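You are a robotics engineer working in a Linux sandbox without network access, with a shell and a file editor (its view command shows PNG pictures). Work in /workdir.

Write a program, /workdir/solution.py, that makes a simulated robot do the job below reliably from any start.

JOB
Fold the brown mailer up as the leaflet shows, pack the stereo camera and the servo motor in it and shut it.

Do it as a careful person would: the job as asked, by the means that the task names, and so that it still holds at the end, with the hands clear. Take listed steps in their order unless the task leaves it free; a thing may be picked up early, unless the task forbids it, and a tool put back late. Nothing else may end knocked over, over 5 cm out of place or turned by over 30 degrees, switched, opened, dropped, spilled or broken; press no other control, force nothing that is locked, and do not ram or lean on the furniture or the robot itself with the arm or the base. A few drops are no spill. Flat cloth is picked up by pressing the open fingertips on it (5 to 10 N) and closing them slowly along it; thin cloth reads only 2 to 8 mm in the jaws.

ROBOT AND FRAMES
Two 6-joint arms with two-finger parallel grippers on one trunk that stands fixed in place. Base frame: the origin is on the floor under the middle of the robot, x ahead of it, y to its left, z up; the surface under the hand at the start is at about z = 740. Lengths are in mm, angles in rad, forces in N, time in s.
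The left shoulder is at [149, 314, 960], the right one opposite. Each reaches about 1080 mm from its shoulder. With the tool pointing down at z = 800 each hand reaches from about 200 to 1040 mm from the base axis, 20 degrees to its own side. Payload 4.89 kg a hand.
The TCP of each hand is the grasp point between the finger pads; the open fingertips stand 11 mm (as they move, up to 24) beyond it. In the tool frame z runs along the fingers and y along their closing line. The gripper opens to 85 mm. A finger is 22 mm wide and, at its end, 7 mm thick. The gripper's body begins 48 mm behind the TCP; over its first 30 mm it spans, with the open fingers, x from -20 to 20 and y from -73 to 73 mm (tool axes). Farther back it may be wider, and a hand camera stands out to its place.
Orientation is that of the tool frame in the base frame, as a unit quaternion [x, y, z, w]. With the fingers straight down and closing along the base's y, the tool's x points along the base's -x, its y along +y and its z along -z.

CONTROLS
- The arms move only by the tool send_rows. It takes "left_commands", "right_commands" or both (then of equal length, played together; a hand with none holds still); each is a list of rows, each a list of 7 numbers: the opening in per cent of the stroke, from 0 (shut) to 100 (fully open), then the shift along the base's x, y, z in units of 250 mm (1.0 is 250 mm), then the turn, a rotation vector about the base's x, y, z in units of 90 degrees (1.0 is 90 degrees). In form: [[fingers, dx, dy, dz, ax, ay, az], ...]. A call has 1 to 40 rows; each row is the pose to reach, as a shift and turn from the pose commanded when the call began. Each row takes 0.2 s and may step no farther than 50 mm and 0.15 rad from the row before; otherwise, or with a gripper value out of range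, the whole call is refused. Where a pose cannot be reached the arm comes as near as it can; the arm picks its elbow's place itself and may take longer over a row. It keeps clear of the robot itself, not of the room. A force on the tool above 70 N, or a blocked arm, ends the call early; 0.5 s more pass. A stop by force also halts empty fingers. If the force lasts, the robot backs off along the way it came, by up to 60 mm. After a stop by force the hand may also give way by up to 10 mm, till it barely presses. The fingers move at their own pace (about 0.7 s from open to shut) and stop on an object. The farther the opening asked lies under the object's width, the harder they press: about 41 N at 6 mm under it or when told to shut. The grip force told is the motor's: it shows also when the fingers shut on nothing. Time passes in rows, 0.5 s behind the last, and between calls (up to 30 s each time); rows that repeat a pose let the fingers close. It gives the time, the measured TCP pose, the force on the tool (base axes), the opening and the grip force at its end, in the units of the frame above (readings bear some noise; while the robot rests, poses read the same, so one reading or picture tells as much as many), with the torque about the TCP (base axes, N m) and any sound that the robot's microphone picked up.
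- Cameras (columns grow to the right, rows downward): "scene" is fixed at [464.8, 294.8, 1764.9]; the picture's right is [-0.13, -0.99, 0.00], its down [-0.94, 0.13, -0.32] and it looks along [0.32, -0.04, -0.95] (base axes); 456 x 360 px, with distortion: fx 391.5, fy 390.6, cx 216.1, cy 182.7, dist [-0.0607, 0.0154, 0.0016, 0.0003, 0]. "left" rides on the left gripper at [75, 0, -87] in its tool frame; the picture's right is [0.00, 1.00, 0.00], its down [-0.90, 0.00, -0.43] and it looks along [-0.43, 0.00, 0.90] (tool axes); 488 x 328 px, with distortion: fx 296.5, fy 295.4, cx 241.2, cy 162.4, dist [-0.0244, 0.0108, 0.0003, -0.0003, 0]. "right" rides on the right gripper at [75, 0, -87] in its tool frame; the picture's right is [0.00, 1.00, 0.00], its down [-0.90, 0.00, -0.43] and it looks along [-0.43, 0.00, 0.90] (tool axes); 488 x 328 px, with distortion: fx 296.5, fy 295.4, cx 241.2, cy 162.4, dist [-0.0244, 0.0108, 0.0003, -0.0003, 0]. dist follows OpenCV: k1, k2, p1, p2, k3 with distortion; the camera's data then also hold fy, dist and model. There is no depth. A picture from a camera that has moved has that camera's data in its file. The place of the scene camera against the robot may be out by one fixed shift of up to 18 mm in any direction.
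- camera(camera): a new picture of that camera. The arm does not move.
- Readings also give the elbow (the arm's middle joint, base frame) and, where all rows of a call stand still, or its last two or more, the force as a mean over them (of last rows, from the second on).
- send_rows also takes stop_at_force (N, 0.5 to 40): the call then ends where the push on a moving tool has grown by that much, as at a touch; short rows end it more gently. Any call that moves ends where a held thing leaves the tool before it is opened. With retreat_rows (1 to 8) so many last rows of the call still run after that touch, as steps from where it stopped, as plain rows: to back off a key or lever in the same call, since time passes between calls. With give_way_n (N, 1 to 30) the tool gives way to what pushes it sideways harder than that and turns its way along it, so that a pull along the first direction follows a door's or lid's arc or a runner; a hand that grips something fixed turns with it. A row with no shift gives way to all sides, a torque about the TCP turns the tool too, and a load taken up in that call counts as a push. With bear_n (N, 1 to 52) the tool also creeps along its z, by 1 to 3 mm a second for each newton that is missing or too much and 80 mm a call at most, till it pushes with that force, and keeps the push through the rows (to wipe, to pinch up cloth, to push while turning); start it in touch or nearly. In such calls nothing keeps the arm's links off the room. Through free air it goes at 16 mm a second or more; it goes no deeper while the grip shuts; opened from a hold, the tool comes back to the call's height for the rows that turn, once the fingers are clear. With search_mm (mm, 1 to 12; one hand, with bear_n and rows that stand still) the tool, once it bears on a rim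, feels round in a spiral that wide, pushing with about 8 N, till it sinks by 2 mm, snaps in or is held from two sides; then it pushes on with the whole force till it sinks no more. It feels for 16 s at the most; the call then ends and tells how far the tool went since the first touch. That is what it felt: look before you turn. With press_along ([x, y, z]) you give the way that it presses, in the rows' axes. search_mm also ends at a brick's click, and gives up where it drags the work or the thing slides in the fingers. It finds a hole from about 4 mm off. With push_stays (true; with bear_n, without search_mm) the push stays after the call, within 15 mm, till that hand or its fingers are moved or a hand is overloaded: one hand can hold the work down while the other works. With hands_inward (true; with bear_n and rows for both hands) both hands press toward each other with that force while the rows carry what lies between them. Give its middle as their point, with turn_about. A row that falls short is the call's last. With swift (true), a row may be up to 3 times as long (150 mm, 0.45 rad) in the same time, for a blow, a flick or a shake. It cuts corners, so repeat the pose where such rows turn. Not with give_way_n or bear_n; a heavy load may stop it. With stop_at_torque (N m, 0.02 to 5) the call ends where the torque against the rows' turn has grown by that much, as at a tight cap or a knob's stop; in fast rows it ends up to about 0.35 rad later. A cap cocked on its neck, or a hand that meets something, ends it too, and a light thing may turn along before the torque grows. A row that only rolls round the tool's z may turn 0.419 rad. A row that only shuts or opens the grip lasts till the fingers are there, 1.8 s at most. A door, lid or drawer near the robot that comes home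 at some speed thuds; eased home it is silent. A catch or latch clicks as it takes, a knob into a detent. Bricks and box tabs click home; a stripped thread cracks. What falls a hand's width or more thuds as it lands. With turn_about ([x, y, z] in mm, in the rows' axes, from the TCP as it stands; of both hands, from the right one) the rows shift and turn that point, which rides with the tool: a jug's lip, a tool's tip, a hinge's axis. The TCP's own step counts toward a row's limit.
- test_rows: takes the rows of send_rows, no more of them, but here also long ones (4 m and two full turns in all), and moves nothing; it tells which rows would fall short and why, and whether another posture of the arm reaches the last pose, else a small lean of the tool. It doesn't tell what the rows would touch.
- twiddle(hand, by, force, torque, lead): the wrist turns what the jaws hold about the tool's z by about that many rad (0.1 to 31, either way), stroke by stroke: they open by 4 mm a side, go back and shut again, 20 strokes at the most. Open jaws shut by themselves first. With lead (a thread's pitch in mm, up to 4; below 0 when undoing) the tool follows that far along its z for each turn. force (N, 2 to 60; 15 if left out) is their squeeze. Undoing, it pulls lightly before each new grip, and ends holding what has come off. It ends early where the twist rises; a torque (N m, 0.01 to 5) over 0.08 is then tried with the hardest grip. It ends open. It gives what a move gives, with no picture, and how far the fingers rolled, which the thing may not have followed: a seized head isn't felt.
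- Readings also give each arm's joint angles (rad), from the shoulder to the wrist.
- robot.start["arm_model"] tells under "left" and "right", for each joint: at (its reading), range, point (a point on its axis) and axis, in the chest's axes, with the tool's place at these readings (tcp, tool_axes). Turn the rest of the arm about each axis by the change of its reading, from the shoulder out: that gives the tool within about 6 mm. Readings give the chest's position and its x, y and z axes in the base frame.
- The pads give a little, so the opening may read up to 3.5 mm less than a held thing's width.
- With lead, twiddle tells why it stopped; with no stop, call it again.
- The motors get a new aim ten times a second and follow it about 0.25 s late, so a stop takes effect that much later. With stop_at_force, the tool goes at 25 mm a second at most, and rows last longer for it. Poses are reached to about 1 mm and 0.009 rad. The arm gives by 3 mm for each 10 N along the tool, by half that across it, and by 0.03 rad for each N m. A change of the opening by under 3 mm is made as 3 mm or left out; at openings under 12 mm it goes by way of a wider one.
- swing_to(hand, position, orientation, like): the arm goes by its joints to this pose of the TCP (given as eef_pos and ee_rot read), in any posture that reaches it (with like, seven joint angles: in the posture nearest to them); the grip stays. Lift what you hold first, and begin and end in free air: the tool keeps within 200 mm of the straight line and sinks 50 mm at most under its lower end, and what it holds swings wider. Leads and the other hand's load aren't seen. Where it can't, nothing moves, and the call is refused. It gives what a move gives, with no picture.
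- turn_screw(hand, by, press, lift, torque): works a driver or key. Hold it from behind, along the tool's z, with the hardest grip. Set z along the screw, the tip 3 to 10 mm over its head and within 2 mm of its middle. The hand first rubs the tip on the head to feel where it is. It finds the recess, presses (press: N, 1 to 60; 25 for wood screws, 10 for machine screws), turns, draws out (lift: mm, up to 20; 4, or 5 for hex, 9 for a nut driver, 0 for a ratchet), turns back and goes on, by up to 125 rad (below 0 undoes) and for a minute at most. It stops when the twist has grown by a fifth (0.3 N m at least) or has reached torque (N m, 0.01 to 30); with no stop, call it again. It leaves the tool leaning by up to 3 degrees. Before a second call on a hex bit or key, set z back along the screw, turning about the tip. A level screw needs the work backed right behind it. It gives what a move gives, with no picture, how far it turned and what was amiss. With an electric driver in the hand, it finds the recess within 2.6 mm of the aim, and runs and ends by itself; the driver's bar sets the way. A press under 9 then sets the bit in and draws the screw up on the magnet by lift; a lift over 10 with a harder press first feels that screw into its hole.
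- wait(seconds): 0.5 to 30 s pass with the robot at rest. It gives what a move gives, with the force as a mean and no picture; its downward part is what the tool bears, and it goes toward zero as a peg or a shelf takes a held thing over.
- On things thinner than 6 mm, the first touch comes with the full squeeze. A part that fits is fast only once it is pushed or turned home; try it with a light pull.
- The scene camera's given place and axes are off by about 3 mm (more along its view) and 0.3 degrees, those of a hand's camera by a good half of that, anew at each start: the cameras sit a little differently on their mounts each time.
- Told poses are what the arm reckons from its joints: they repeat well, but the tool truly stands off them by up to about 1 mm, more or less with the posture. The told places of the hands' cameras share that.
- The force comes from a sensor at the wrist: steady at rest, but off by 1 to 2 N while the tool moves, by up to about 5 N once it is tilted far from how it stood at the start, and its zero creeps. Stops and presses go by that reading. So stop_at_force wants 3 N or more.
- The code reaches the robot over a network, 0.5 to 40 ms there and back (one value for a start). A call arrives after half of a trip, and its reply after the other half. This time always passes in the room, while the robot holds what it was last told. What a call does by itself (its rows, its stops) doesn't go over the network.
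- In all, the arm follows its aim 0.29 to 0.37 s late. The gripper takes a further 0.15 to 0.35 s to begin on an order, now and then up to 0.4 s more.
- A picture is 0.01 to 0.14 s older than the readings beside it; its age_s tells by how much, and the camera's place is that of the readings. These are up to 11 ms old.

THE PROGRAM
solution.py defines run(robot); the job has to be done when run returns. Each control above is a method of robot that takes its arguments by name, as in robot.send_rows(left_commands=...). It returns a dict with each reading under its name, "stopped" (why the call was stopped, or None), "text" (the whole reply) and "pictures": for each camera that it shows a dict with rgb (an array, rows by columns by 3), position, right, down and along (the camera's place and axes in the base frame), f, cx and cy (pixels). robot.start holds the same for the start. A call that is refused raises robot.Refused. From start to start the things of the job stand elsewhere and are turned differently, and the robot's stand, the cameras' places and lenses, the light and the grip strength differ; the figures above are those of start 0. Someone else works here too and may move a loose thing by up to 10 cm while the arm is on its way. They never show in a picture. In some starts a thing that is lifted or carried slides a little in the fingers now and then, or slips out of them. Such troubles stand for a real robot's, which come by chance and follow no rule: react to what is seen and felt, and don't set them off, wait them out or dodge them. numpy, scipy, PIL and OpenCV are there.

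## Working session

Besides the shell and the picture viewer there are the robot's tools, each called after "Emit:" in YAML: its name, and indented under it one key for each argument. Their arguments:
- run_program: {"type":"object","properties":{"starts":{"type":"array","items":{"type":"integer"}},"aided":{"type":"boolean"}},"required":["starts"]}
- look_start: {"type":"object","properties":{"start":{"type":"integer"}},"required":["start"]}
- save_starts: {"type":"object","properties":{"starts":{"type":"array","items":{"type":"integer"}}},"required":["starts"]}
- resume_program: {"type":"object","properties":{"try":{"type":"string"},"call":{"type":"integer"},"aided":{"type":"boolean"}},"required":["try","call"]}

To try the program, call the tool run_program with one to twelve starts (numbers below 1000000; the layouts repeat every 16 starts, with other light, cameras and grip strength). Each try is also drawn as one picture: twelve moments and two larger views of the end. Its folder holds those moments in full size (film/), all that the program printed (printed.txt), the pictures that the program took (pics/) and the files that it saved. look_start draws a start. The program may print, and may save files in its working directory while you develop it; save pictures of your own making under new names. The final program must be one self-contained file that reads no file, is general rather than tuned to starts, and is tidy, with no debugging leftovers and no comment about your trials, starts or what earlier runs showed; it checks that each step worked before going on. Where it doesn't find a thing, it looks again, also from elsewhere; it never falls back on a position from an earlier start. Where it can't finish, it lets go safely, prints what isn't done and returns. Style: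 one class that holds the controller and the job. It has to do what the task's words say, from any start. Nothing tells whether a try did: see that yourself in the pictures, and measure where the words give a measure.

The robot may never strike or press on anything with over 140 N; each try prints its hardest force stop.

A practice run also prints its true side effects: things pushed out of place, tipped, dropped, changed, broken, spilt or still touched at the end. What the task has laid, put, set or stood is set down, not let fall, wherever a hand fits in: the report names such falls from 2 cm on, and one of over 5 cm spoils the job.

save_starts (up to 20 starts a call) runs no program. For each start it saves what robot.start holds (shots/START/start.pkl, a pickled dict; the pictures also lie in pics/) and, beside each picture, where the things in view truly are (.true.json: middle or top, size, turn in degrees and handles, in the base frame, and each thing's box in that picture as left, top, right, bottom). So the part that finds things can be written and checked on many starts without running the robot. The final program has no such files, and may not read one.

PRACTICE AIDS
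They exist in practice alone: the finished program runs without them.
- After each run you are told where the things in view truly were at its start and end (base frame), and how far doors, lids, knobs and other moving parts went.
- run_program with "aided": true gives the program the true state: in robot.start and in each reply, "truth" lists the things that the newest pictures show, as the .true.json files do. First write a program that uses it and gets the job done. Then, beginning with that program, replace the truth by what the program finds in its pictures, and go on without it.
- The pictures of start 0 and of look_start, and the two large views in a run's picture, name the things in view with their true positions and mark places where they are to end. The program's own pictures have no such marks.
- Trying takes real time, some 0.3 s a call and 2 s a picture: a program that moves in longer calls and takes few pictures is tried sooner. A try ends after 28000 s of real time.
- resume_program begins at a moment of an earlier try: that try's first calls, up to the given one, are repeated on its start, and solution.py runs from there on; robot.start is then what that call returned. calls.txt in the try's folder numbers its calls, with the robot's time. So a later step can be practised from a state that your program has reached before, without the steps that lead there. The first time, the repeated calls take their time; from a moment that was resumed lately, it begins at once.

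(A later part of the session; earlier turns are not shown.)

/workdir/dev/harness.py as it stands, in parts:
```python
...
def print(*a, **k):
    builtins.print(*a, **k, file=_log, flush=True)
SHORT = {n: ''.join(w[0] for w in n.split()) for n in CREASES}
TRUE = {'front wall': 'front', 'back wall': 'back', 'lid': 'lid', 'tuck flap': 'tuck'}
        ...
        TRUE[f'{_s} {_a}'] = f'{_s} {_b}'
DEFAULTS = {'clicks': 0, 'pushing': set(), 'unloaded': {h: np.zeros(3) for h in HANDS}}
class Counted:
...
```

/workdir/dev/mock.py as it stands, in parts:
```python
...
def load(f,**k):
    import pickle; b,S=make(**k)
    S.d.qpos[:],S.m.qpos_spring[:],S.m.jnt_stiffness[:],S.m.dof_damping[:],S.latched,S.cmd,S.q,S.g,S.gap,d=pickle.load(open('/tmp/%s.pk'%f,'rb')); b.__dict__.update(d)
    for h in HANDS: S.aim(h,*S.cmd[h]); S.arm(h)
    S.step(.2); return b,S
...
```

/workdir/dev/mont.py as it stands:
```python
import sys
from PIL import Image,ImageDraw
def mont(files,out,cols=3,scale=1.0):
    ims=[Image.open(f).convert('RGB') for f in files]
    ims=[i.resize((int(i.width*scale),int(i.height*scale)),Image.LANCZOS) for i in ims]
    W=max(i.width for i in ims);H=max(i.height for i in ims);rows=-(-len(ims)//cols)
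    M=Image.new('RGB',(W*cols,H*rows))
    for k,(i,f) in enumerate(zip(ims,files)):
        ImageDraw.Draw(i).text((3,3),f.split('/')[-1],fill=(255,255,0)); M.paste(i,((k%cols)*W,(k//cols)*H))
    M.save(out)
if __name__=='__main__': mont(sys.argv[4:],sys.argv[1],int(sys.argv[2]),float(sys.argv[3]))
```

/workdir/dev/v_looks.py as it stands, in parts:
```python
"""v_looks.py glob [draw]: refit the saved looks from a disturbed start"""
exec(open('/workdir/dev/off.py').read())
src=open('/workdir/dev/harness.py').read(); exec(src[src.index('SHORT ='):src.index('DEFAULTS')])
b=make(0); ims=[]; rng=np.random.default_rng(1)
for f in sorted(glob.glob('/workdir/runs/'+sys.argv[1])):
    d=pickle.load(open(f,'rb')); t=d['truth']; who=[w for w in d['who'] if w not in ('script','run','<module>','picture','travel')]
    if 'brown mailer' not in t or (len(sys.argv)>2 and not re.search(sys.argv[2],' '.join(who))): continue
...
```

Emit:
run_program:
  starts: [3,4,6,8,11,13]
  aided: true

```text
start 3: the program ran to its end; ended at 481 s after 183 calls; force stops 0; side effects: parts mailer left back ear is still touched; parts mailer right inner is still touched; parts mailer left front ear is still touched; parts mailer lid is still touched; parts mailer left dust is still touched; picture: runs/046_start3/film.png
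truly, at the start (base frame, mm): brown mailer middle [830.0, 400.0, 741.0], turned 104.0 degrees; stereo camera middle [1046.0, 585.0, 750.0], turned -145.0 degrees; brown mailer inside top [826.0, 399.0, 743.0], turned 104.0 degrees; servo motor middle [476.0, 133.0, 749.0], turned -83.0 degrees; brown mailer right lid wing middle [644.0, 455.0, 741.0], turned to 0.0 degrees (shut 90.0, open 0.0); brown mailer right back ear middle [723.0, 485.0, 741.0], turned to 0.0 degrees (shut 90.0, open 0.0); brown mailer tuck flap middle [594.0, 340.0, 741.0], turned to -0.0 degrees (shut 90.0, open 0.0); brown mailer lid middle [669.0, 359.0, 741.0], turned to -0.0 degrees (shut 90.0, open 0.0); brown mailer right inner wall middle [784.0, 578.0, 741.0], turned to 0.0 degrees (shut 90.0, open 0.0); brown mailer right wall top middle [792.0, 547.0, 741.0], turned to 0.0 degrees (shut 90.0, open 0.0); brown mailer right outer wall middle [800.0, 515.0, 741.0], turned to -0.0 degrees (shut 90.0, open 0.0); brown mailer back wall middle [749.0, 380.0, 741.0], turned to -0.0 degrees (shut 90.0, open 0.0); brown mailer left lid wing middle [693.0, 264.0, 741.0], turned to 0.0 degrees (shut 90.0, open 0.0); stapler arm middle [741.0, -234.0, 781.0], turned to -0.0 degrees (shut 0.0, open 9.0); brown mailer right front ear middle [882.0, 526.0, 741.0], turned to -0.0 degrees (shut 90.0, open 0.0)
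truly, at the end (base frame, mm): brown mailer middle [475.0, 98.0, 742.0], turned -90.0 degrees; stereo camera middle [1046.0, 585.0, 750.0], turned -145.0 degrees; brown mailer inside top [479.0, 98.0, 743.0], turned -90.0 degrees; brown mailer right outer wall middle [475.0, 10.0, 772.0], turned to 89.8 degrees (shut 90.0, open 0.0); brown mailer right inner wall middle [475.0, 19.0, 776.0], turned to 110.7 degrees (shut 90.0, open 0.0); brown mailer right back ear middle [505.0, 14.0, 770.0], turned to 89.5 degrees (shut 90.0, open 0.0); brown mailer right wall top middle [475.0, 13.0, 803.0], turned to 64.0 degrees (shut 90.0, open 0.0); brown mailer right front ear middle [446.0, 13.0, 770.0], turned to 89.5 degrees (shut 90.0, open 0.0); brown mailer left front ear middle [445.0, 185.0, 769.0], turned to 86.6 degrees (shut 90.0, open 0.0); brown mailer left back ear middle [504.0, 185.0, 769.0], turned to 86.5 degrees (shut 90.0, open 0.0); brown mailer left outer wall middle [475.0, 211.0, 758.0], turned to 34.5 degrees (shut 90.0, open 0.0); brown mailer left wall top middle [475.0, 238.0, 777.0], turned to 0.2 degrees (shut 90.0, open 0.0); brown mailer left inner wall middle [475.0, 255.0, 804.0], turned to 27.3 degrees (shut 90.0, open 0.0); brown mailer left lid wing middle [529.0, 198.0, 853.0], turned to -0.4 degrees (shut 90.0, open 0.0); brown mailer right lid wing middle [530.0, 1.0, 854.0], turned to -1.5 degrees (shut 90.0, open 0.0); brown mailer back wall middle [528.0, 99.0, 772.0], turned to 91.4 degrees (shut 90.0, open 0.0)
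truly, parts that move: brown mailer right lid wing turns from 90 (shut) to 0 (open) degrees: 0 at the start, -1.7 to 0 on the way, -1.5 at the end; brown mailer right back ear turns from 90 (shut) to 0 (open) degrees: 0 at the start, 0 to 138.5 on the way, 89.5 at the end; brown mailer tuck flap turns from 90 (shut) to 0 (open) degrees: -0 at the start, -0 to -0 on the way, -0 at the end; brown mailer lid turns from 90 (shut) to 0 (open) degrees: -0 at the start, -3.4 to 0.6 on the way, -3.4 at the end; brown mailer right inner wall turns from 90 (shut) to 0 (open) degrees: 0 at the start, 0 to 139.6 on the way, 110.7 at the end; brown mailer right wall top turns from 90 (shut) to 0 (open) degrees: 0 at the start, -2.8 to 70.5 on the way, 64 at the end; brown mailer right outer wall turns from 90 (shut) to 0 (open) degrees: -0 at the start, -0.2 to 90.6 on the way, 89.8 at the end; brown mailer back wall turns from 90 (shut) to 0 (open) degrees: -0 at the start, -0.2 to 127.5 on the way, 91.4 at the end

start 4: the program ran to its end; ended at 474 s after 184 calls; force stops 0; side effects: parts mailer left back ear is still touched; parts mailer right inner is still touched; parts mailer left front ear is still touched; parts mailer lid is still touched; picture: runs/046_start4/film.png
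truly, at the start (base frame, mm): brown mailer middle [715.0, 139.0, 741.0], turned 159.0 degrees; stereo camera middle [1025.0, 136.0, 750.0], turned 119.0 degrees; brown mailer inside top [713.0, 135.0, 743.0], turned 159.0 degrees; servo motor middle [448.0, 20.0, 749.0], turned -177.0 degrees; brown mailer right front ear middle [643.0, 255.0, 741.0], turned to -0.0 degrees (shut 90.0, open 0.0); brown mailer front wall middle [745.0, 216.0, 741.0], turned to 0.0 degrees (shut 90.0, open 0.0); brown mailer tuck flap middle [626.0, -88.0, 741.0], turned to -0.0 degrees (shut 90.0, open 0.0); mailer leaflet middle [775.0, -251.0, 873.0], turned -179.0 degrees; brown mailer right outer wall middle [605.0, 182.0, 741.0], turned to -0.0 degrees (shut 90.0, open 0.0); brown mailer right wall top middle [574.0, 194.0, 741.0], turned to 0.0 degrees (shut 90.0, open 0.0); brown mailer right lid wing middle [562.0, 20.0, 741.0], turned to 0.0 degrees (shut 90.0, open 0.0); brown mailer lid middle [654.0, -15.0, 741.0], turned to -0.0 degrees (shut 90.0, open 0.0); brown mailer right inner wall middle [544.0, 206.0, 741.0], turned to 0.0 degrees (shut 90.0, open 0.0); brown mailer left front ear middle [846.0, 176.0, 741.0], turned to -0.0 degrees (shut 90.0, open 0.0); brown mailer left lid wing middle [746.0, -51.0, 741.0], turned to 0.0 degrees (shut 90.0, open 0.0); brown mailer right back ear middle [584.0, 102.0, 741.0], turned to 0.0 degrees (shut 90.0, open 0.0)
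truly, at the end (base frame, mm): brown mailer middle [419.0, 13.0, 742.0], turned -90.0 degrees; stereo camera middle [1025.0, 136.0, 750.0], turned 119.0 degrees; brown mailer inside top [423.0, 13.0, 744.0], turned -90.0 degrees; brown mailer right outer wall middle [418.0, -75.0, 773.0], turned to 89.8 degrees (shut 90.0, open 0.0); brown mailer right inner wall middle [418.0, -67.0, 776.0], turned to 111.5 degrees (shut 90.0, open 0.0); brown mailer right back ear middle [448.0, -72.0, 770.0], turned to 89.5 degrees (shut 90.0, open 0.0); brown mailer right wall top middle [418.0, -72.0, 804.0], turned to 63.5 degrees (shut 90.0, open 0.0); brown mailer right front ear middle [389.0, -72.0, 770.0], turned to 89.5 degrees (shut 90.0, open 0.0); brown mailer left front ear middle [390.0, 100.0, 769.0], turned to 86.5 degrees (shut 90.0, open 0.0); brown mailer left back ear middle [449.0, 99.0, 769.0], turned to 86.5 degrees (shut 90.0, open 0.0); brown mailer left outer wall middle [420.0, 126.0, 758.0], turned to 33.4 degrees (shut 90.0, open 0.0); brown mailer left wall top middle [420.0, 154.0, 775.0], turned to 0.3 degrees (shut 90.0, open 0.0); brown mailer left inner wall middle [420.0, 171.0, 802.0], turned to 25.7 degrees (shut 90.0, open 0.0); brown mailer left lid wing middle [473.0, 112.0, 853.0], turned to -0.2 degrees (shut 90.0, open 0.0); brown mailer right lid wing middle [473.0, -85.0, 855.0], turned to -1.5 degrees (shut 90.0, open 0.0); brown mailer back wall middle [472.0, 13.0, 772.0], turned to 91.4 degrees (shut 90.0, open 0.0)
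truly, parts that move: brown mailer right front ear turns from 90 (shut) to 0 (open) degrees: -0 at the start, -0 to 135.4 on the way, 89.5 at the end; brown mailer front wall turns from 90 (shut) to 0 (open) degrees: 0 at the start, 0 to 123.1 on the way, 92.6 at the end; brown mailer tuck flap turns from 90 (shut) to 0 (open) degrees: -0 at the start, -0 to -0 on the way, -0 at the end; brown mailer right outer wall turns from 90 (shut) to 0 (open) degrees: -0 at the start, -0.2 to 90.6 on the way, 89.8 at the end; brown mailer right wall top turns from 90 (shut) to 0 (open) degrees: 0 at the start, -1.7 to 70.9 on the way, 63.5 at the end; brown mailer right lid wing turns from 90 (shut) to 0 (open) degrees: 0 at the start, -3.9 to 0 on the way, -1.5 at the end; brown mailer lid turns from 90 (shut) to 0 (open) degrees: -0 at the start, -4.8 to 0.4 on the way, -4.8 at the end; brown mailer right inner wall turns from 90 (shut) to 0 (open) degrees: 0 at the start, 0 to 141.3 on the way, 111.5 at the end

start 6: the program ran to its end; ended at 1023 s after 413 calls; force stops 0; side effects: none; picture: runs/046_start6/film.png
truly, at the start (base frame, mm): brown mailer middle [767.0, 108.0, 741.0], turned 80.0 degrees; stereo camera middle [1045.0, 99.0, 750.0], turned 126.0 degrees; brown mailer inside top [763.0, 109.0, 743.0], turned 80.0 degrees; servo motor middle [586.0, -41.0, 749.0], turned 45.0 degrees; mailer leaflet middle [757.0, -225.0, 873.0], turned -169.0 degrees; brown mailer right lid wing middle [620.0, 233.0, 741.0], turned to 0.0 degrees (shut 90.0, open 0.0); brown mailer tuck flap middle [527.0, 149.0, 741.0], turned to -0.0 degrees (shut 90.0, open 0.0); brown mailer lid middle [604.0, 136.0, 741.0], turned to -0.0 degrees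 (shut 90.0, open 0.0); brown mailer right back ear middle [705.0, 229.0, 741.0], turned to 0.0 degrees (shut 90.0, open 0.0); brown mailer left inner wall middle [737.0, -73.0, 741.0], turned to 0.0 degrees (shut 90.0, open 0.0); brown mailer back wall middle [685.0, 122.0, 741.0], turned to -0.0 degrees (shut 90.0, open 0.0); brown mailer left wall top middle [742.0, -41.0, 741.0], turned to 0.0 degrees (shut 90.0, open 0.0); brown mailer left back ear middle [668.0, 15.0, 741.0], turned to 0.0 degrees (shut 90.0, open 0.0); brown mailer left lid wing middle [587.0, 39.0, 741.0], turned to 0.0 degrees (shut 90.0, open 0.0); brown mailer left outer wall middle [748.0, -8.0, 741.0], turned to -0.0 degrees (shut 90.0, open 0.0); brown mailer right outer wall middle [787.0, 224.0, 741.0], turned to -0.0 degrees (shut 90.0, open 0.0)
truly, at the end (base frame, mm): brown mailer lid middle [460.0, 42.0, 799.0], turned to 91.1 degrees (shut 90.0, open 0.0); brown mailer left wall top middle [454.0, 127.0, 800.0], turned to 92.0 degrees (shut 90.0, open 0.0); brown mailer back wall middle [513.0, 46.0, 771.0], turned to 91.1 degrees (shut 90.0, open 0.0); brown mailer right wall top middle [465.0, -43.0, 801.0], turned to 89.6 degrees (shut 90.0, open 0.0); brown mailer left lid wing middle [455.0, 117.0, 777.0], turned to 94.7 degrees (shut 90.0, open 0.0); brown mailer right lid wing middle [465.0, -32.0, 777.0], turned to 96.4 degrees (shut 90.0, open 0.0); brown mailer left inner wall middle [454.0, 124.0, 771.0], turned to 87.3 degrees (shut 90.0, open 0.0); brown mailer tuck flap middle [408.0, 39.0, 771.0], turned to 88.5 degrees (shut 90.0, open 0.0); brown mailer left outer wall middle [454.0, 131.0, 771.0], turned to 89.5 degrees (shut 90.0, open 0.0); brown mailer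 front wall middle [405.0, 39.0, 771.0], turned to 89.3 degrees (shut 90.0, open 0.0); brown mailer right inner wall middle [465.0, -39.0, 772.0], turned to 89.7 degrees (shut 90.0, open 0.0); brown mailer right outer wall middle [465.0, -46.0, 771.0], turned to 89.5 degrees (shut 90.0, open 0.0); stapler arm middle [309.0, -340.0, 781.0], turned to -0.0 degrees (shut 0.0, open 9.0); stapler middle [310.0, -340.0, 756.0], turned 160.0 degrees; mailer leaflet middle [781.0, -265.0, 873.0], turned -168.0 degrees
truly, parts that move: brown mailer right lid wing turns from 90 (shut) to 0 (open) degrees: 0 at the start, -3.2 to 169.8 on the way, 96.4 at the end; brown mailer tuck flap turns from 90 (shut) to 0 (open) degrees: -0 at the start, -0 to 125.3 on the way, 88.5 at the end; brown mailer lid turns from 90 (shut) to 0 (open) degrees: -0 at the start, -16 to 91.1 on the way, 91.1 at the end; brown mailer right back ear turns from 90 (shut) to 0 (open) degrees: 0 at the start, 0 to 137 on the way, 89.5 at the end; brown mailer left inner wall turns from 90 (shut) to 0 (open) degrees: 0 at the start, 0 to 137.8 on the way, 87.3 at the end; brown mailer back wall turns from 90 (shut) to 0 (open) degrees: -0 at the start, -0.2 to 128 on the way, 91.1 at the end; brown mailer left wall top turns from 90 (shut) to 0 (open) degrees: 0 at the start, -1.8 to 94.9 on the way, 92 at the end; brown mailer left back ear turns from 90 (shut) to 0 (open) degrees: 0 at the start, -1.2 to 138.2 on the way, 89.5 at the end

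start 8: the program ran to its end; ended at 789 s after 311 calls; force stops 0; side effects: none; picture: runs/046_start8/film.png
truly, at the start (base frame, mm): brown mailer middle [763.0, 148.0, 741.0], turned 178.0 degrees; stereo camera middle [1068.0, 134.0, 750.0], turned 20.0 degrees; brown mailer inside top [763.0, 144.0, 743.0], turned 178.0 degrees; servo motor middle [489.0, 71.0, 749.0], turned -160.0 degrees; mailer leaflet middle [751.0, -245.0, 873.0], turned -174.0 degrees; brown mailer right lid wing middle [658.0, -14.0, 741.0], turned to 0.0 degrees (shut 90.0, open 0.0); brown mailer tuck flap middle [753.0, -95.0, 741.0], turned to -0.0 degrees (shut 90.0, open 0.0); brown mailer lid middle [756.0, -17.0, 741.0], turned to -0.0 degrees (shut 90.0, open 0.0); brown mailer right back ear middle [651.0, 70.0, 741.0], turned to 0.0 degrees (shut 90.0, open 0.0); brown mailer back wall middle [760.0, 64.0, 741.0], turned to -0.0 degrees (shut 90.0, open 0.0); brown mailer right front ear middle [658.0, 234.0, 741.0], turned to -0.0 degrees (shut 90.0, open 0.0); brown mailer left lid wing middle [855.0, -22.0, 741.0], turned to 0.0 degrees (shut 90.0, open 0.0); brown mailer right wall top middle [612.0, 154.0, 741.0], turned to 0.0 degrees (shut 90.0, open 0.0); brown mailer right outer wall middle [645.0, 153.0, 741.0], turned to -0.0 degrees (shut 90.0, open 0.0); brown mailer right inner wall middle [580.0, 155.0, 741.0], turned to 0.0 degrees (shut 90.0, open 0.0); brown mailer front wall middle [766.0, 231.0, 741.0], turned to 0.0 degrees (shut 90.0, open 0.0)
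truly, at the end (base frame, mm): brown mailer lid middle [417.0, 0.0, 799.0], turned to 90.9 degrees (shut 90.0, open 0.0); brown mailer left wall top middle [409.0, 85.0, 800.0], turned to 91.7 degrees (shut 90.0, open 0.0); brown mailer back wall middle [470.0, 4.0, 771.0], turned to 91.1 degrees (shut 90.0, open 0.0); brown mailer right wall top middle [424.0, -85.0, 800.0], turned to 91.9 degrees (shut 90.0, open 0.0); brown mailer left lid wing middle [411.0, 75.0, 777.0], turned to 94.6 degrees (shut 90.0, open 0.0); brown mailer right lid wing middle [423.0, -75.0, 777.0], turned to 94.8 degrees (shut 90.0, open 0.0); brown mailer left inner wall middle [409.0, 81.0, 771.0], turned to 87.6 degrees (shut 90.0, open 0.0); brown mailer tuck flap middle [365.0, -4.0, 771.0], turned to 88.7 degrees (shut 90.0, open 0.0); brown mailer left outer wall middle [409.0, 88.0, 771.0], turned to 89.5 degrees (shut 90.0, open 0.0); brown mailer front wall middle [362.0, -5.0, 771.0], turned to 89.3 degrees (shut 90.0, open 0.0); brown mailer right inner wall middle [423.0, -81.0, 771.0], turned to 87.4 degrees (shut 90.0, open 0.0); brown mailer right outer wall middle [424.0, -88.0, 771.0], turned to 89.5 degrees (shut 90.0, open 0.0); stapler arm middle [309.0, -340.0, 781.0], turned to -0.0 degrees (shut 0.0, open 9.0); stapler middle [310.0, -340.0, 756.0], turned 160.0 degrees; mailer leaflet middle [749.0, -272.0, 873.0], turned -168.0 degrees
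truly, parts that move: brown mailer right lid wing turns from 90 (shut) to 0 (open) degrees: 0 at the start, -0.9 to 168.2 on the way, 94.8 at the end; brown mailer tuck flap turns from 90 (shut) to 0 (open) degrees: -0 at the start, -0 to 129.8 on the way, 88.7 at the end; brown mailer lid turns from 90 (shut) to 0 (open) degrees: -0 at the start, -16.8 to 90.9 on the way, 90.9 at the end; brown mailer right back ear turns from 90 (shut) to 0 (open) degrees: 0 at the start, 0 to 138.2 on the way, 89.5 at the end; brown mailer back wall turns from 90 (shut) to 0 (open) degrees: -0 at the start, -0.4 to 127.6 on the way, 91.1 at the end; brown mailer right front ear turns from 90 (shut) to 0 (open) degrees: -0 at the start, -0 to 136.7 on the way, 89.5 at the end; brown mailer left lid wing turns from 90 (shut) to 0 (open) degrees: 0 at the start, -0.5 to 168.9 on the way, 94.6 at the end; brown mailer right wall top turns from 90 (shut) to 0 (open) degrees: 0 at the start, -2.1 to 94.6 on the way, 91.9 at the end

start 11: the program ran to its end; ended at 830 s after 342 calls; force stops 0; side effects: none; picture: runs/046_start11/film.png
truly, at the start (base frame, mm): brown mailer middle [726.0, 93.0, 741.0], turned -52.0 degrees; stereo camera middle [968.0, -101.0, 750.0], turned -35.0 degrees; brown mailer inside top [730.0, 95.0, 743.0], turned -52.0 degrees; servo motor middle [513.0, 191.0, 749.0], turned 97.0 degrees; brown mailer left inner wall middle [613.0, 236.0, 741.0], turned to 0.0 degrees (shut 90.0, open 0.0); brown mailer left wall top middle [633.0, 211.0, 741.0], turned to 0.0 degrees (shut 90.0, open 0.0); mailer leaflet middle [787.0, -260.0, 873.0], turned 180.0 degrees; stapler arm middle [309.0, -340.0, 781.0], turned to -0.0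 degrees (shut 0.0, open 9.0); brown mailer left outer wall middle [653.0, 185.0, 741.0], turned to -0.0 degrees (shut 90.0, open 0.0); brown mailer left front ear middle [595.0, 127.0, 741.0], turned to -0.0 degrees (shut 90.0, open 0.0); brown mailer left back ear middle [723.0, 229.0, 741.0], turned to 0.0 degrees (shut 90.0, open 0.0); stapler middle [310.0, -340.0, 756.0], turned 160.0 degrees; brown mailer right front ear middle [730.0, -44.0, 741.0], turned to -0.0 degrees (shut 90.0, open 0.0); brown mailer left lid wing middle [795.0, 273.0, 741.0], turned to 0.0 degrees (shut 90.0, open 0.0); brown mailer front wall middle [661.0, 41.0, 741.0], turned to 0.0 degrees (shut 90.0, open 0.0); wiring chart middle [790.0, -466.0, 880.0], turned 0.0 degrees
truly, at the end (base frame, mm): brown mailer lid middle [418.0, 10.0, 798.0], turned to 91.4 degrees (shut 90.0, open 0.0); brown mailer left wall top middle [411.0, 95.0, 800.0], turned to 92.0 degrees (shut 90.0, open 0.0); brown mailer back wall middle [471.0, 14.0, 771.0], turned to 91.1 degrees (shut 90.0, open 0.0); brown mailer right wall top middle [424.0, -75.0, 800.0], turned to 91.2 degrees (shut 90.0, open 0.0); brown mailer left lid wing middle [413.0, 86.0, 777.0], turned to 93.9 degrees (shut 90.0, open 0.0); brown mailer left inner wall middle [412.0, 92.0, 771.0], turned to 87.3 degrees (shut 90.0, open 0.0); brown mailer tuck flap middle [367.0, 7.0, 770.0], turned to 88.1 degrees (shut 90.0, open 0.0); brown mailer left outer wall middle [411.0, 99.0, 771.0], turned to 89.5 degrees (shut 90.0, open 0.0); brown mailer front wall middle [364.0, 6.0, 771.0], turned to 89.3 degrees (shut 90.0, open 0.0); brown mailer right inner wall middle [424.0, -71.0, 771.0], turned to 88.1 degrees (shut 90.0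, open 0.0); brown mailer right outer wall middle [424.0, -78.0, 771.0], turned to 89.5 degrees (shut 90.0, open 0.0); stapler arm middle [309.0, -340.0, 781.0], turned to -0.0 degrees (shut 0.0, open 9.0); stapler middle [310.0, -340.0, 756.0], turned 160.0 degrees
truly, parts that move: brown mailer left inner wall turns from 90 (shut) to 0 (open) degrees: 0 at the start, 0 to 136.8 on the way, 87.3 at the end; brown mailer left wall top turns from 90 (shut) to 0 (open) degrees: 0 at the start, -2.1 to 94.9 on the way, 92 at the end; stapler arm turns from 0 (shut) to 9 (open) degrees: -0 at the start, -0 to -0 on the way, -0 at the end; brown mailer left outer wall turns from 90 (shut) to 0 (open) degrees: -0 at the start, -0.1 to 90.5 on the way, 89.5 at the end; brown mailer left front ear turns from 90 (shut) to 0 (open) degrees: -0 at the start, -0 to 136.7 on the way, 89.5 at the end; brown mailer left back ear turns from 90 (shut) to 0 (open) degrees: 0 at the start, -1.9 to 137.2 on the way, 89.5 at the end; brown mailer right front ear turns from 90 (shut) to 0 (open) degrees: -0 at the start, -0 to 136.8 on the way, 89.5 at the end; brown mailer left lid wing turns from 90 (shut) to 0 (open) degrees: 0 at the start, -0.7 to 167.2 on the way, 93.9 at the end

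start 13: the program ran to its end; ended at 522 s after 205 calls; force stops 0; side effects: parts mailer left front ear is still touched; parts mailer left back ear is still touched; parts mailer right side is still touched; parts mailer right inner is still touched; picture: runs/046_start13/film.png
truly, at the start (base frame, mm): brown mailer middle [780.0, 277.0, 741.0], turned -123.0 degrees; stereo camera middle [1096.0, 340.0, 750.0], turned 52.0 degrees; brown mailer inside top [784.0, 275.0, 743.0], turned -123.0 degrees; servo motor middle [568.0, 99.0, 749.0], turned -38.0 degrees; brown mailer right inner wall middle [681.0, 123.0, 741.0], turned to 0.0 degrees (shut 90.0, open 0.0); brown mailer right wall top middle [699.0, 150.0, 741.0], turned to 0.0 degrees (shut 90.0, open 0.0); brown mailer right outer wall middle [717.0, 178.0, 741.0], turned to -0.0 degrees (shut 90.0, open 0.0); brown mailer right front ear middle [653.0, 230.0, 741.0], turned to -0.0 degrees (shut 90.0, open 0.0); brown mailer right back ear middle [791.0, 141.0, 741.0], turned to 0.0 degrees (shut 90.0, open 0.0); brown mailer right lid wing middle [867.0, 104.0, 741.0], turned to 0.0 degrees (shut 90.0, open 0.0); brown mailer front wall middle [710.0, 322.0, 741.0], turned to 0.0 degrees (shut 90.0, open 0.0); brown mailer left front ear middle [770.0, 413.0, 741.0], turned to -0.0 degrees (shut 90.0, open 0.0)
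truly, at the end (base frame, mm): brown mailer middle [550.0, -28.0, 742.0], turned -89.0 degrees; stereo camera middle [1096.0, 340.0, 750.0], turned 52.0 degrees; brown mailer inside top [554.0, -28.0, 743.0], turned -89.0 degrees; servo motor middle [374.0, -59.0, 749.0], turned -93.0 degrees; brown mailer right inner wall middle [551.0, -110.0, 771.0], turned to 87.7 degrees (shut 90.0, open 0.0); brown mailer right outer wall middle [551.0, -117.0, 771.0], turned to 89.7 degrees (shut 90.0, open 0.0); brown mailer left back ear middle [580.0, 63.0, 770.0], turned to 76.7 degrees (shut 90.0, open 0.0); brown mailer right wall top middle [551.0, -113.0, 800.0], turned to 92.8 degrees (shut 90.0, open 0.0); brown mailer right front ear middle [521.0, -114.0, 770.0], turned to 89.5 degrees (shut 90.0, open 0.0); brown mailer left front ear middle [518.0, 62.0, 770.0], turned to 76.5 degrees (shut 90.0, open 0.0); brown mailer left outer wall middle [549.0, 89.0, 748.0], turned to 12.6 degrees (shut 90.0, open 0.0); brown mailer left wall top middle [548.0, 121.0, 756.0], turned to -0.1 degrees (shut 90.0, open 0.0); brown mailer left inner wall middle [548.0, 144.0, 778.0], turned to 34.9 degrees (shut 90.0, open 0.0); brown mailer left lid wing middle [604.0, 71.0, 854.0], turned to -1.4 degrees (shut 90.0, open 0.0); brown mailer back wall middle [604.0, -27.0, 771.0], turned to 90.0 degrees (shut 90.0, open 0.0); brown mailer front wall middle [496.0, -29.0, 771.0], turned to 89.9 degrees (shut 90.0, open 0.0)
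truly, parts that move: brown mailer right inner wall turns from 90 (shut) to 0 (open) degrees: 0 at the start, 0 to 137.3 on the way, 87.7 at the end; brown mailer right wall top turns from 90 (shut) to 0 (open) degrees: 0 at the start, -2.3 to 94.1 on the way, 92.8 at the end; brown mailer right outer wall turns from 90 (shut) to 0 (open) degrees: -0 at the start, -0.2 to 90.6 on the way, 89.7 at the end; brown mailer right front ear turns from 90 (shut) to 0 (open) degrees: -0 at the start, -0 to 137.8 on the way, 89.5 at the end; brown mailer right back ear turns from 90 (shut) to 0 (open) degrees: 0 at the start, 0 to 138.9 on the way, 89.5 at the end; brown mailer right lid wing turns from 90 (shut) to 0 (open) degrees: 0 at the start, 0 to 0.2 on the way, 0.1 at the end; brown mailer front wall turns from 90 (shut) to 0 (open) degrees: 0 at the start, 0 to 123.5 on the way, 89.9 at the end; brown mailer left front ear turns from 90 (shut) to 0 (open) degrees: -0 at the start, -0 to 136.5 on the way, 76.5 at the end
```

```bash
cd /workdir; ls runs | tail -6; python3 dev/sum.py '04[6-9]'; python3 dev/sum.py '05*'
```

```text
046_start11
046_start13
046_start3
046_start4
046_start6
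046_start8
046_start11 == end call 342 t 830
   clear_wor [25] row 5 (left): LEFT
   clear_wor [36] row 2 (left): LEFT
   bring_bla handle 55 left inner -1.0 -1.0 31 spot [420. 10.]
   fold_end_ fit87 started l 0.84/92 moved [-0.7 1.5 -0.1] err [-1.4 -2.6 0.1] |
   raise_sid fit169 started r 0.51/80 moved [0.4 0.7 0. ] err [-0.2 0.9 0. ] b40/51 |
   lock_righ [204] row 19 (right): LEFT
   pack_came [247] row 25 (left): LEFT
   pack_serv item286 servo r [ 0.6 -16.4 178. ] [427.0, -21.0, 752.0]
046_start13 == lock_left call 189 t 476
   bring_bla handle 60 right inner -1.0 -1.0 31 spot [550. -30.]
   bring_bla handle 33 left inner -1.0 -1.0 31 spot [550. -30.]
   lock_left fit192 roll_side l 0.48/109 moved [-1.3 2.1 -0.2] err [-0.8 0.7 -0.4] rt0/93 |rbe89 rfe89 ri87 ro89 rt93
   lock_left [199] row 5 (left): LEFT
   lock_left [202] row 7 (left): LEFT
   lock_leftFAILED RuntimeError("the tabs of the left side wall aren't in their slots") call 203 lock_left:1289/seat_tabs:997
   lock_left T fail lbe76 lfe76 li34 lo12 rbe89 rfe89 ri87 ro89 rt92 | d [-0.5 0.3] 0 z742 tilt0 R[0. 1. 5.] g9.6/31
046_start3 == lock_right call 162 t 420
   bring_bla handle 140 right inner 1.0 1.0 31 spot [475. 100.]
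   bring_bla [26] row 4 (left): LEFT
   raise_sid wait 146
   lock_righ fit165 right_walls l 0.78/85 moved [ 2.4 -0.1 -0.1] err [ 2.7 -1.1 -0.7] |lbe75 rbe76 rfe85
   lock_righFAILED RuntimeError("the tabs of the right side wall aren't in their slots") call 181 lock_right:1284/seat_tabs:997
   lock_righ T fail lbe86 lfe86 li27 lo34 rbe89 rfe89 ri110 ro89 rt64 | d [1. 0.] -0 z742 tilt0 L[-0. -1. 25.] g14.8/1 R[-2. -1. -0.] g21.3/1
046_start4 == lock_right call 163 t 412
   bring_bla handle 67 right inner -1.0 -1.0 31 spot [420. 10.]
   fold_righ [121] the right wrist leant on something, up to 7 N
   fold_righ [122] the right wrist leant on something, up to 4 N
   lock_righ fit166 right_walls l 0.91/107 moved [1.6 0.8 0. ] err [ 3.7 -1.2 0.3] |lbe75 rbe75 rfe84
   lock_righFAILED RuntimeError("the tabs of the right side wall aren't in their slots") call 182 lock_right:1284/seat_tabs:997
   lock_righ T fail lbe86 lfe86 li25 lo33 rbe89 rfe89 ri111 ro89 rt63 | d [0.5 0.8] 0 z742 tilt1 L[ 0. 1. 24.] g14.8/1
046_start6 == end call 413 t 1022
   clear_wor [15] row 20 (left): LEFT
   bring_bla handle 186 right inner -1.0 -1.0 31 spot [460. 25.]
   bring_bla [36] left SHORT: row 8 (row 8: joint 6 at its end (1 is at the shoulder); short by 5.0 mm and 0.07 rad)
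   bring_bla wait 39
   bring_bla handle 192 right inner -1.0 -1.0 31 spot [460. 25.]
   bring_bla [54] left SHORT: row 9 (row 9: joint 6 at its end (1 is at the shoulder); short by 5.0 mm and 0.07 rad)
   ...
   bring_bla [72] left SHORT: row 9 (row 9: joint 6 at its end (1 is at the shoulder); short by 4.0 mm and 0.07 rad)
   bring_bla wait 75
   bring_bla handle 183 right inner -1.0 -1.0 31 spot [460. 25.]
   bring_bla [90] left SHORT: row 9 (row 9: joint 6 at its end (1 is at the shoulder); short by 3.0 mm and 0.052 rad)
   bring_bla wait 93
   bring_bla handle 186 right inner -1.0 -1.0 31 spot [460. 25.]
   bring_bla fit104 tip_up l 0.61/28 moved [1.9 0.2 0. ] err [ 1.4 -1.2 0.3] ri0/8 |
   bring_bla [108] left SHORT: row 10 (row 10: joint 6 at its end (1 is at the shoulder); short by 5.0 mm and 0.07 rad)
   bring_bla wait 111
   fold_end_ fit140 started l 0.93/94 moved [-0.4 2.5 -0.2] err [ 0.1 -2.6 0. ] |
   fold_righ [204] the right wrist leant on something, up to 8 N
   pack_came [297] row 7 (left): LEFT
   pack_serv [336] row 15 (right): LEFT
   pack_serv item357 servo r [ 2.3 17.3 -180. ] [460.0, 3.0, 752.0]
046_start8 == end call 311 t 789
   bring_bla handle 67 right inner -1.0 -1.0 31 spot [420. 0.]
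   bring_bla handle 35 left inner -1.0 -1.0 31 spot [420. 0.]
   fold_end_ fit64 pin_base r 0.76/63 moved [-0.7 -1.2 -0.2] err [-0.3 -2.8 -0.3] |
   fold_end_ fit74 started l 0.83/85 moved [-0.8 2.8 -0. ] err [-0.1 -2.7 -0.2] |
   fold_righ [138] the right wrist leant on something, up to 6 N
   fold_righ [139] the right wrist leant on something, up to 9 N
   pack_serv item251 servo r [ -0.3 -17.8 180. ] [428.0, -34.0, 752.0]
   shut wait 296
   shut wait 309
   shut fit311 shut l 0.87/207 moved [-1.5 -6.6 3.4] err [ 2.3 -0.4 -0.3] |
```

```bash
cd /workdir; sed -n '/== bring/,/== fold_end/p' runs/046_start6/log.txt | cut -c1-130 | head -24; sed -n '/== shut/,$p' runs/046_start8/log.txt | cut -c1-150;  sed -n '/== lock_right/,$p' runs/046_start13/log.txt | cut -c1-150; tail -22 runs/046_start13/calls.txt | tr '\n' ' '; ls runs/046_start13/pics/*.png | tail -4; python3 dev/mont.py pics/n.png 3 1 $(ls runs/046_start13/pics/*.png | tail -4) runs/046_start13/film/1[01]*
```

```text
== bring_blank call 30 t 59
  handle 186 right inner -1.0 -1.0 31 spot [460.  25.]
  fit32 tip_up l 0.87/40 moved [ 1.6 -0.3  0. ] err [ 1.  -1.5  0.5]  |
   [36] left hand out of reach, approached as far as the arm can: row 8 (row 8: joint 6 at its end (1 is at the shoulder); short b
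   wait 39
  fit41 started l 0.84/140 moved [ 4.2  1.5 -0.9] err [ 0.2 -0.9 -0.4]  |ri5
  fit48 find_mailer l 0.85/162 moved [-13.9  -0.1   0. ] err [-1.4 -1.  -0.4]  |
  handle 192 right inner -1.0 -1.0 31 spot [460.  25.]
  fit50 tip_up l 0.78/35 moved [ 1.8 -0.3  0.1] err [ 0.4 -1.3 -0.3] ri0/5 |
   [54] left hand out of reach, approached as far as the arm can: row 9 (row 9: joint 6 at its end (1 is at the shoulder); short b
   wait 57
  fit59 started l 0.86/142 moved [ 3.9  1.1 -0.5] err [ 0.6 -1.9  0.2]  |ri7
  fit66 find_mailer l 0.83/157 moved [-15.7   0.6  -0.2] err [-0.8 -0.9  0. ]  |
  handle 189 right inner -1.0 -1.0 31 spot [460.  25.]
  fit68 tip_up l 0.73/33 moved [ 1.9 -0.1  0.1] err [ 1.2 -1.   0.1] ri0/6 |
   [72] left hand out of reach, approached as far as the arm can: row 9 (row 9: joint 6 at its end (1 is at the shoulder); short b
   wait 75
  fit77 started l 0.84/139 moved [-0.1  1.2 -0.4] err [ 0.3 -0.9 -0.3]  |ri7
  fit84 find_mailer l 0.83/159 moved [-13.6  -0.2   0. ] err [-1.1 -1.1 -0.3]  |
  handle 183 right inner -1.0 -1.0 31 spot [460.  25.]
  fit86 tip_up l 0.71/34 moved [1.7 0.4 0.1] err [ 0.7 -0.7 -0.2] ri0/7 |
   [90] left hand out of reach, approached as far as the arm can: row 9 (row 9: joint 6 at its end (1 is at the shoulder); short b
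   wait 93
  fit95 started l 0.87/142 moved [ 2.1  0.8 -0.4] err [ 0.  -1.5  0.4]  |ri8
== shut call 287 t 723
   wait 296
   wait 309
  fit311 shut l 0.87/207 moved [-1.5 -6.6  3.4] err [ 2.3 -0.4 -0.3]  |
== end call 311 t 789
== lock_right call 171 t 423
  fit174 right_walls l 0.75/77 moved [1.7 1.7 0.5] err [ 1.1  0.7 -0.3] li22/27 |lbe75 rbe75 rfe82
  fit181 roll_side r 0.66/134 moved [-1.7 -0.   1. ] err [-1.5 -0.3 -0.3] l-1/-6 |lbe84 lfe82 lo14
   [187] heard: click, click
== lock_left call 189 t 476
  fit192 roll_side l 0.48/109 moved [-1.3  2.1 -0.2] err [-0.8  0.7 -0.4] rt0/93 |rbe89 rfe89 ri87 ro89 rt93
   [199] stopped in row 5 (left hand): the held thing left the tool; the commanded pose is now the measured one
   [202] stopped in row 7 (left hand): the held thing left the tool; the commanded pose is now the measured one
FAILED RuntimeError("the tabs of the left side wall aren't in their slots") call 203 lock_left:1289/seat_tabs:997
  T fail lbe76 lfe76 li34 lo12 rbe89 rfe89 ri87 ro89 rt92 | d [-0.5  0.3] 0 z742 tilt0  R[0. 1. 5.] g9.6/31
184 457.8 s send_rows 185 463.9 s send_rows 186 465.6 s send_rows 187 471.9 s send_rows 188 473.9 s send_rows 189 475.7 s send_rows 190 476.9 s send_rows 191 481.5 s send_rows 192 481.5 s camera 193 487.6 s send_rows 194 492.0 s send_rows 195 493.8 s send_rows 196 500.7 s send_rows 197 502.3 s send_rows 198 509.5 s send_rows 199 511.4 s send_rows 200 512.4 s send_rows 201 519.2 s send_rows 202 521.5 s send_rows 203 522.3 s send_rows 204 522.3 s camera 205 522.3 s camera runs/046_start13/pics/218_right.png
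runs/046_start13/pics/231_left.png
runs/046_start13/pics/244_left.png
runs/046_start13/pics/245_right.png
```

View /workdir/pics/n.png

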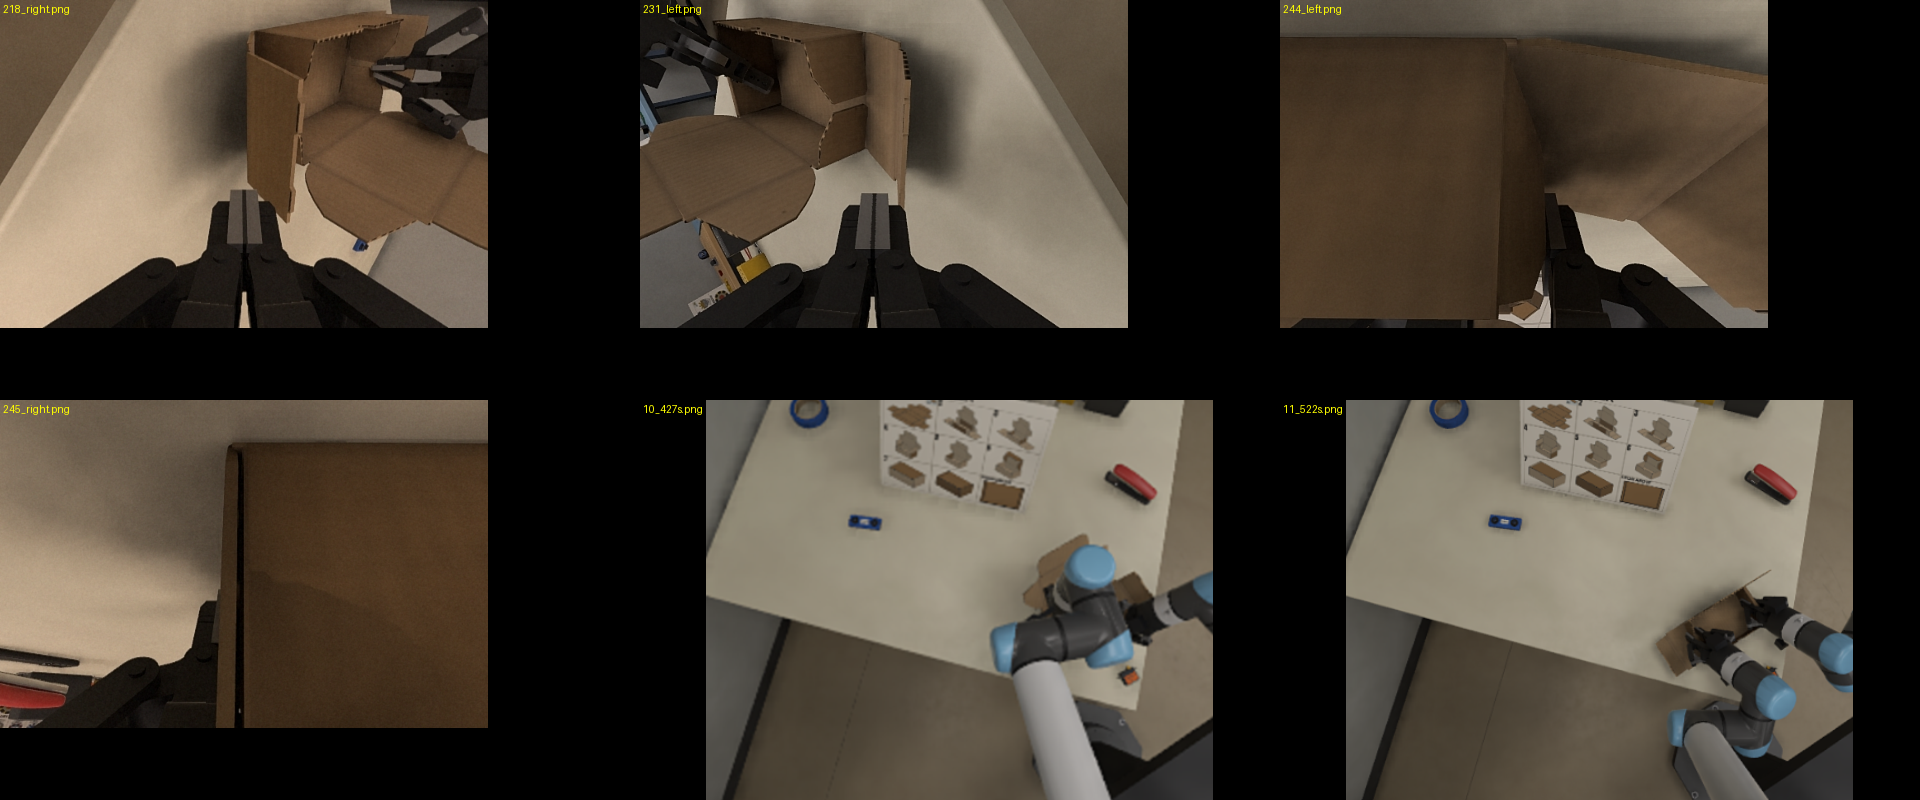

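```bash
cd /workdir; cat > dev/v_truth.py <<'EOF'
"""v_truth.py glob: true folds and pose at each saved look"""
exec(open('/workdir/dev/off.py').read())
src=open('/workdir/dev/harness.py').read(); exec(src[src.index('SHORT ='):src.index('DEFAULTS')])
for f in sorted(glob.glob('/workdir/runs/'+sys.argv[1])):
    d=pickle.load(open(f,'rb')); t=d['truth']; who=[w for w in d['who'] if w not in ('script','run','<module>','picture','travel')]
    tf={TRUE[n[13:]]:x['now'] for n,x in t.items() if n[13:] in TRUE}
    print(f.split('/')[-2][4:],f[-6:-3],d['camera'][0],'/'.join(who[-2:])[:24],' '.join('%s%d'%(SHORT[k],a) for k,a in sorted(tf.items()) if abs(a)>2),*[(t[n]['centre'],t[n]['yaw']) for n in ('brown mailer','mailer leaflet') if n in t])
EOF
python3 dev/v_truth.py '046_start13/look_1[4-9]*'; python3 dev/v_truth.py '046_start8/look_2[5-9]*'; python3 dev/v_looks.py '046_start13/look_1[5-9]*' . 3 | cut -c1-150; sed -n '/== raise_sides/,/== lock_r/p' runs/046_start13/log.txt | cut -c1-150
```

```text
start13 147 r shovel/started b52 f67 lbe63 lfe64 li34 rbe63 rfe64 ri28 ([548.0, -28.0, 742.0], -91.0)
start13 164 l shovel/started b53 f67 lbe63 lfe64 li34 rbe76 rfe75 ri31 ro39 ([547.0, -28.0, 742.0], -91.0)
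start13 174 l lock_right/right_walls f87 lbe75 li27 lo41 rbe75 rfe82 ri31 ro39 ([549.0, -29.0, 743.0], -90.0)
start13 181 r lock_right/roll_side b91 f91 lbe84 lfe82 li27 lo14 l-6 ri29 ([550.0, -30.0, 742.0], -89.0)
start13 192 l lock_left/roll_side b90 f90 li27 rbe89 rfe89 ri87 ro89 rt93 ([551.0, -28.0, 742.0], -89.0)
start8 251 r view_mailer/look_down b90 f90 lt92 rbe89 rfe89 ri87 ro89 rt92 ([420.0, -3.0, 741.0], -89.0)
start8 254 l fold_wings/press_side b90 f90 lbe89 lfe89 li87 lo89 lt92 ri87 rt92 ([420.0, -3.0, 741.0], -89.0)
start8 269 r fold_wings/fold_wing f90 lbe89 lfe89 li87 lo90 lt92 rbe89 ro89 rt92 rw95 ([421.0, -4.0, 741.0], -89.0)
start8 271 r fold_wings/press_side lbe89 lfe89 li87 lo90 lt92 rbe89 rfe89 ri87 ro89 rt92 rw95 ([421.0, -4.0, 741.0], -89.0)
start8 287 l fold_wings/fold_wing f90 lbe89 lo89 lt92 lw94 rbe89 rfe89 ri87 ro90 rt92 rw94 ([422.0, -3.0, 741.0], -89.0)
164 l shovel/started 0.73/90 [1.1 1.2 0.3] [0.4 0.7 0. ] sd [0.7 0.5 0.2] 
174 l lock_right/right_walls 0.67/73 [ 3.4 -2.7  0.1] [ 3.3 -3.1  0. ] sd [0.3 0.6 0.1] 
181 r lock_right/roll_side 0.67/139 [-1.7 -0.3 -0.1] [-2.1 -0.4 -0.1] sd [0.6 0.2 0.1] l-1/-6
192 l lock_left/roll_side 0.55/130 [-0.6  0.9 -0.3] [-0.7  0.7 -0.4] sd [0.6 0.2 0.1] rt0/93
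== raise_sides call 145 t 362
  fit147 started r 0.82/118 moved [-0.2 -0.3 -0.3] err [-0.4 -0.1  0.2]  |
  fit164 started l 0.71/90 moved [ 0.9  0.1 -0. ] err [0.4 1.1 0.2]  |rbe76 rfe75
== lock_right call 171 t 423
```

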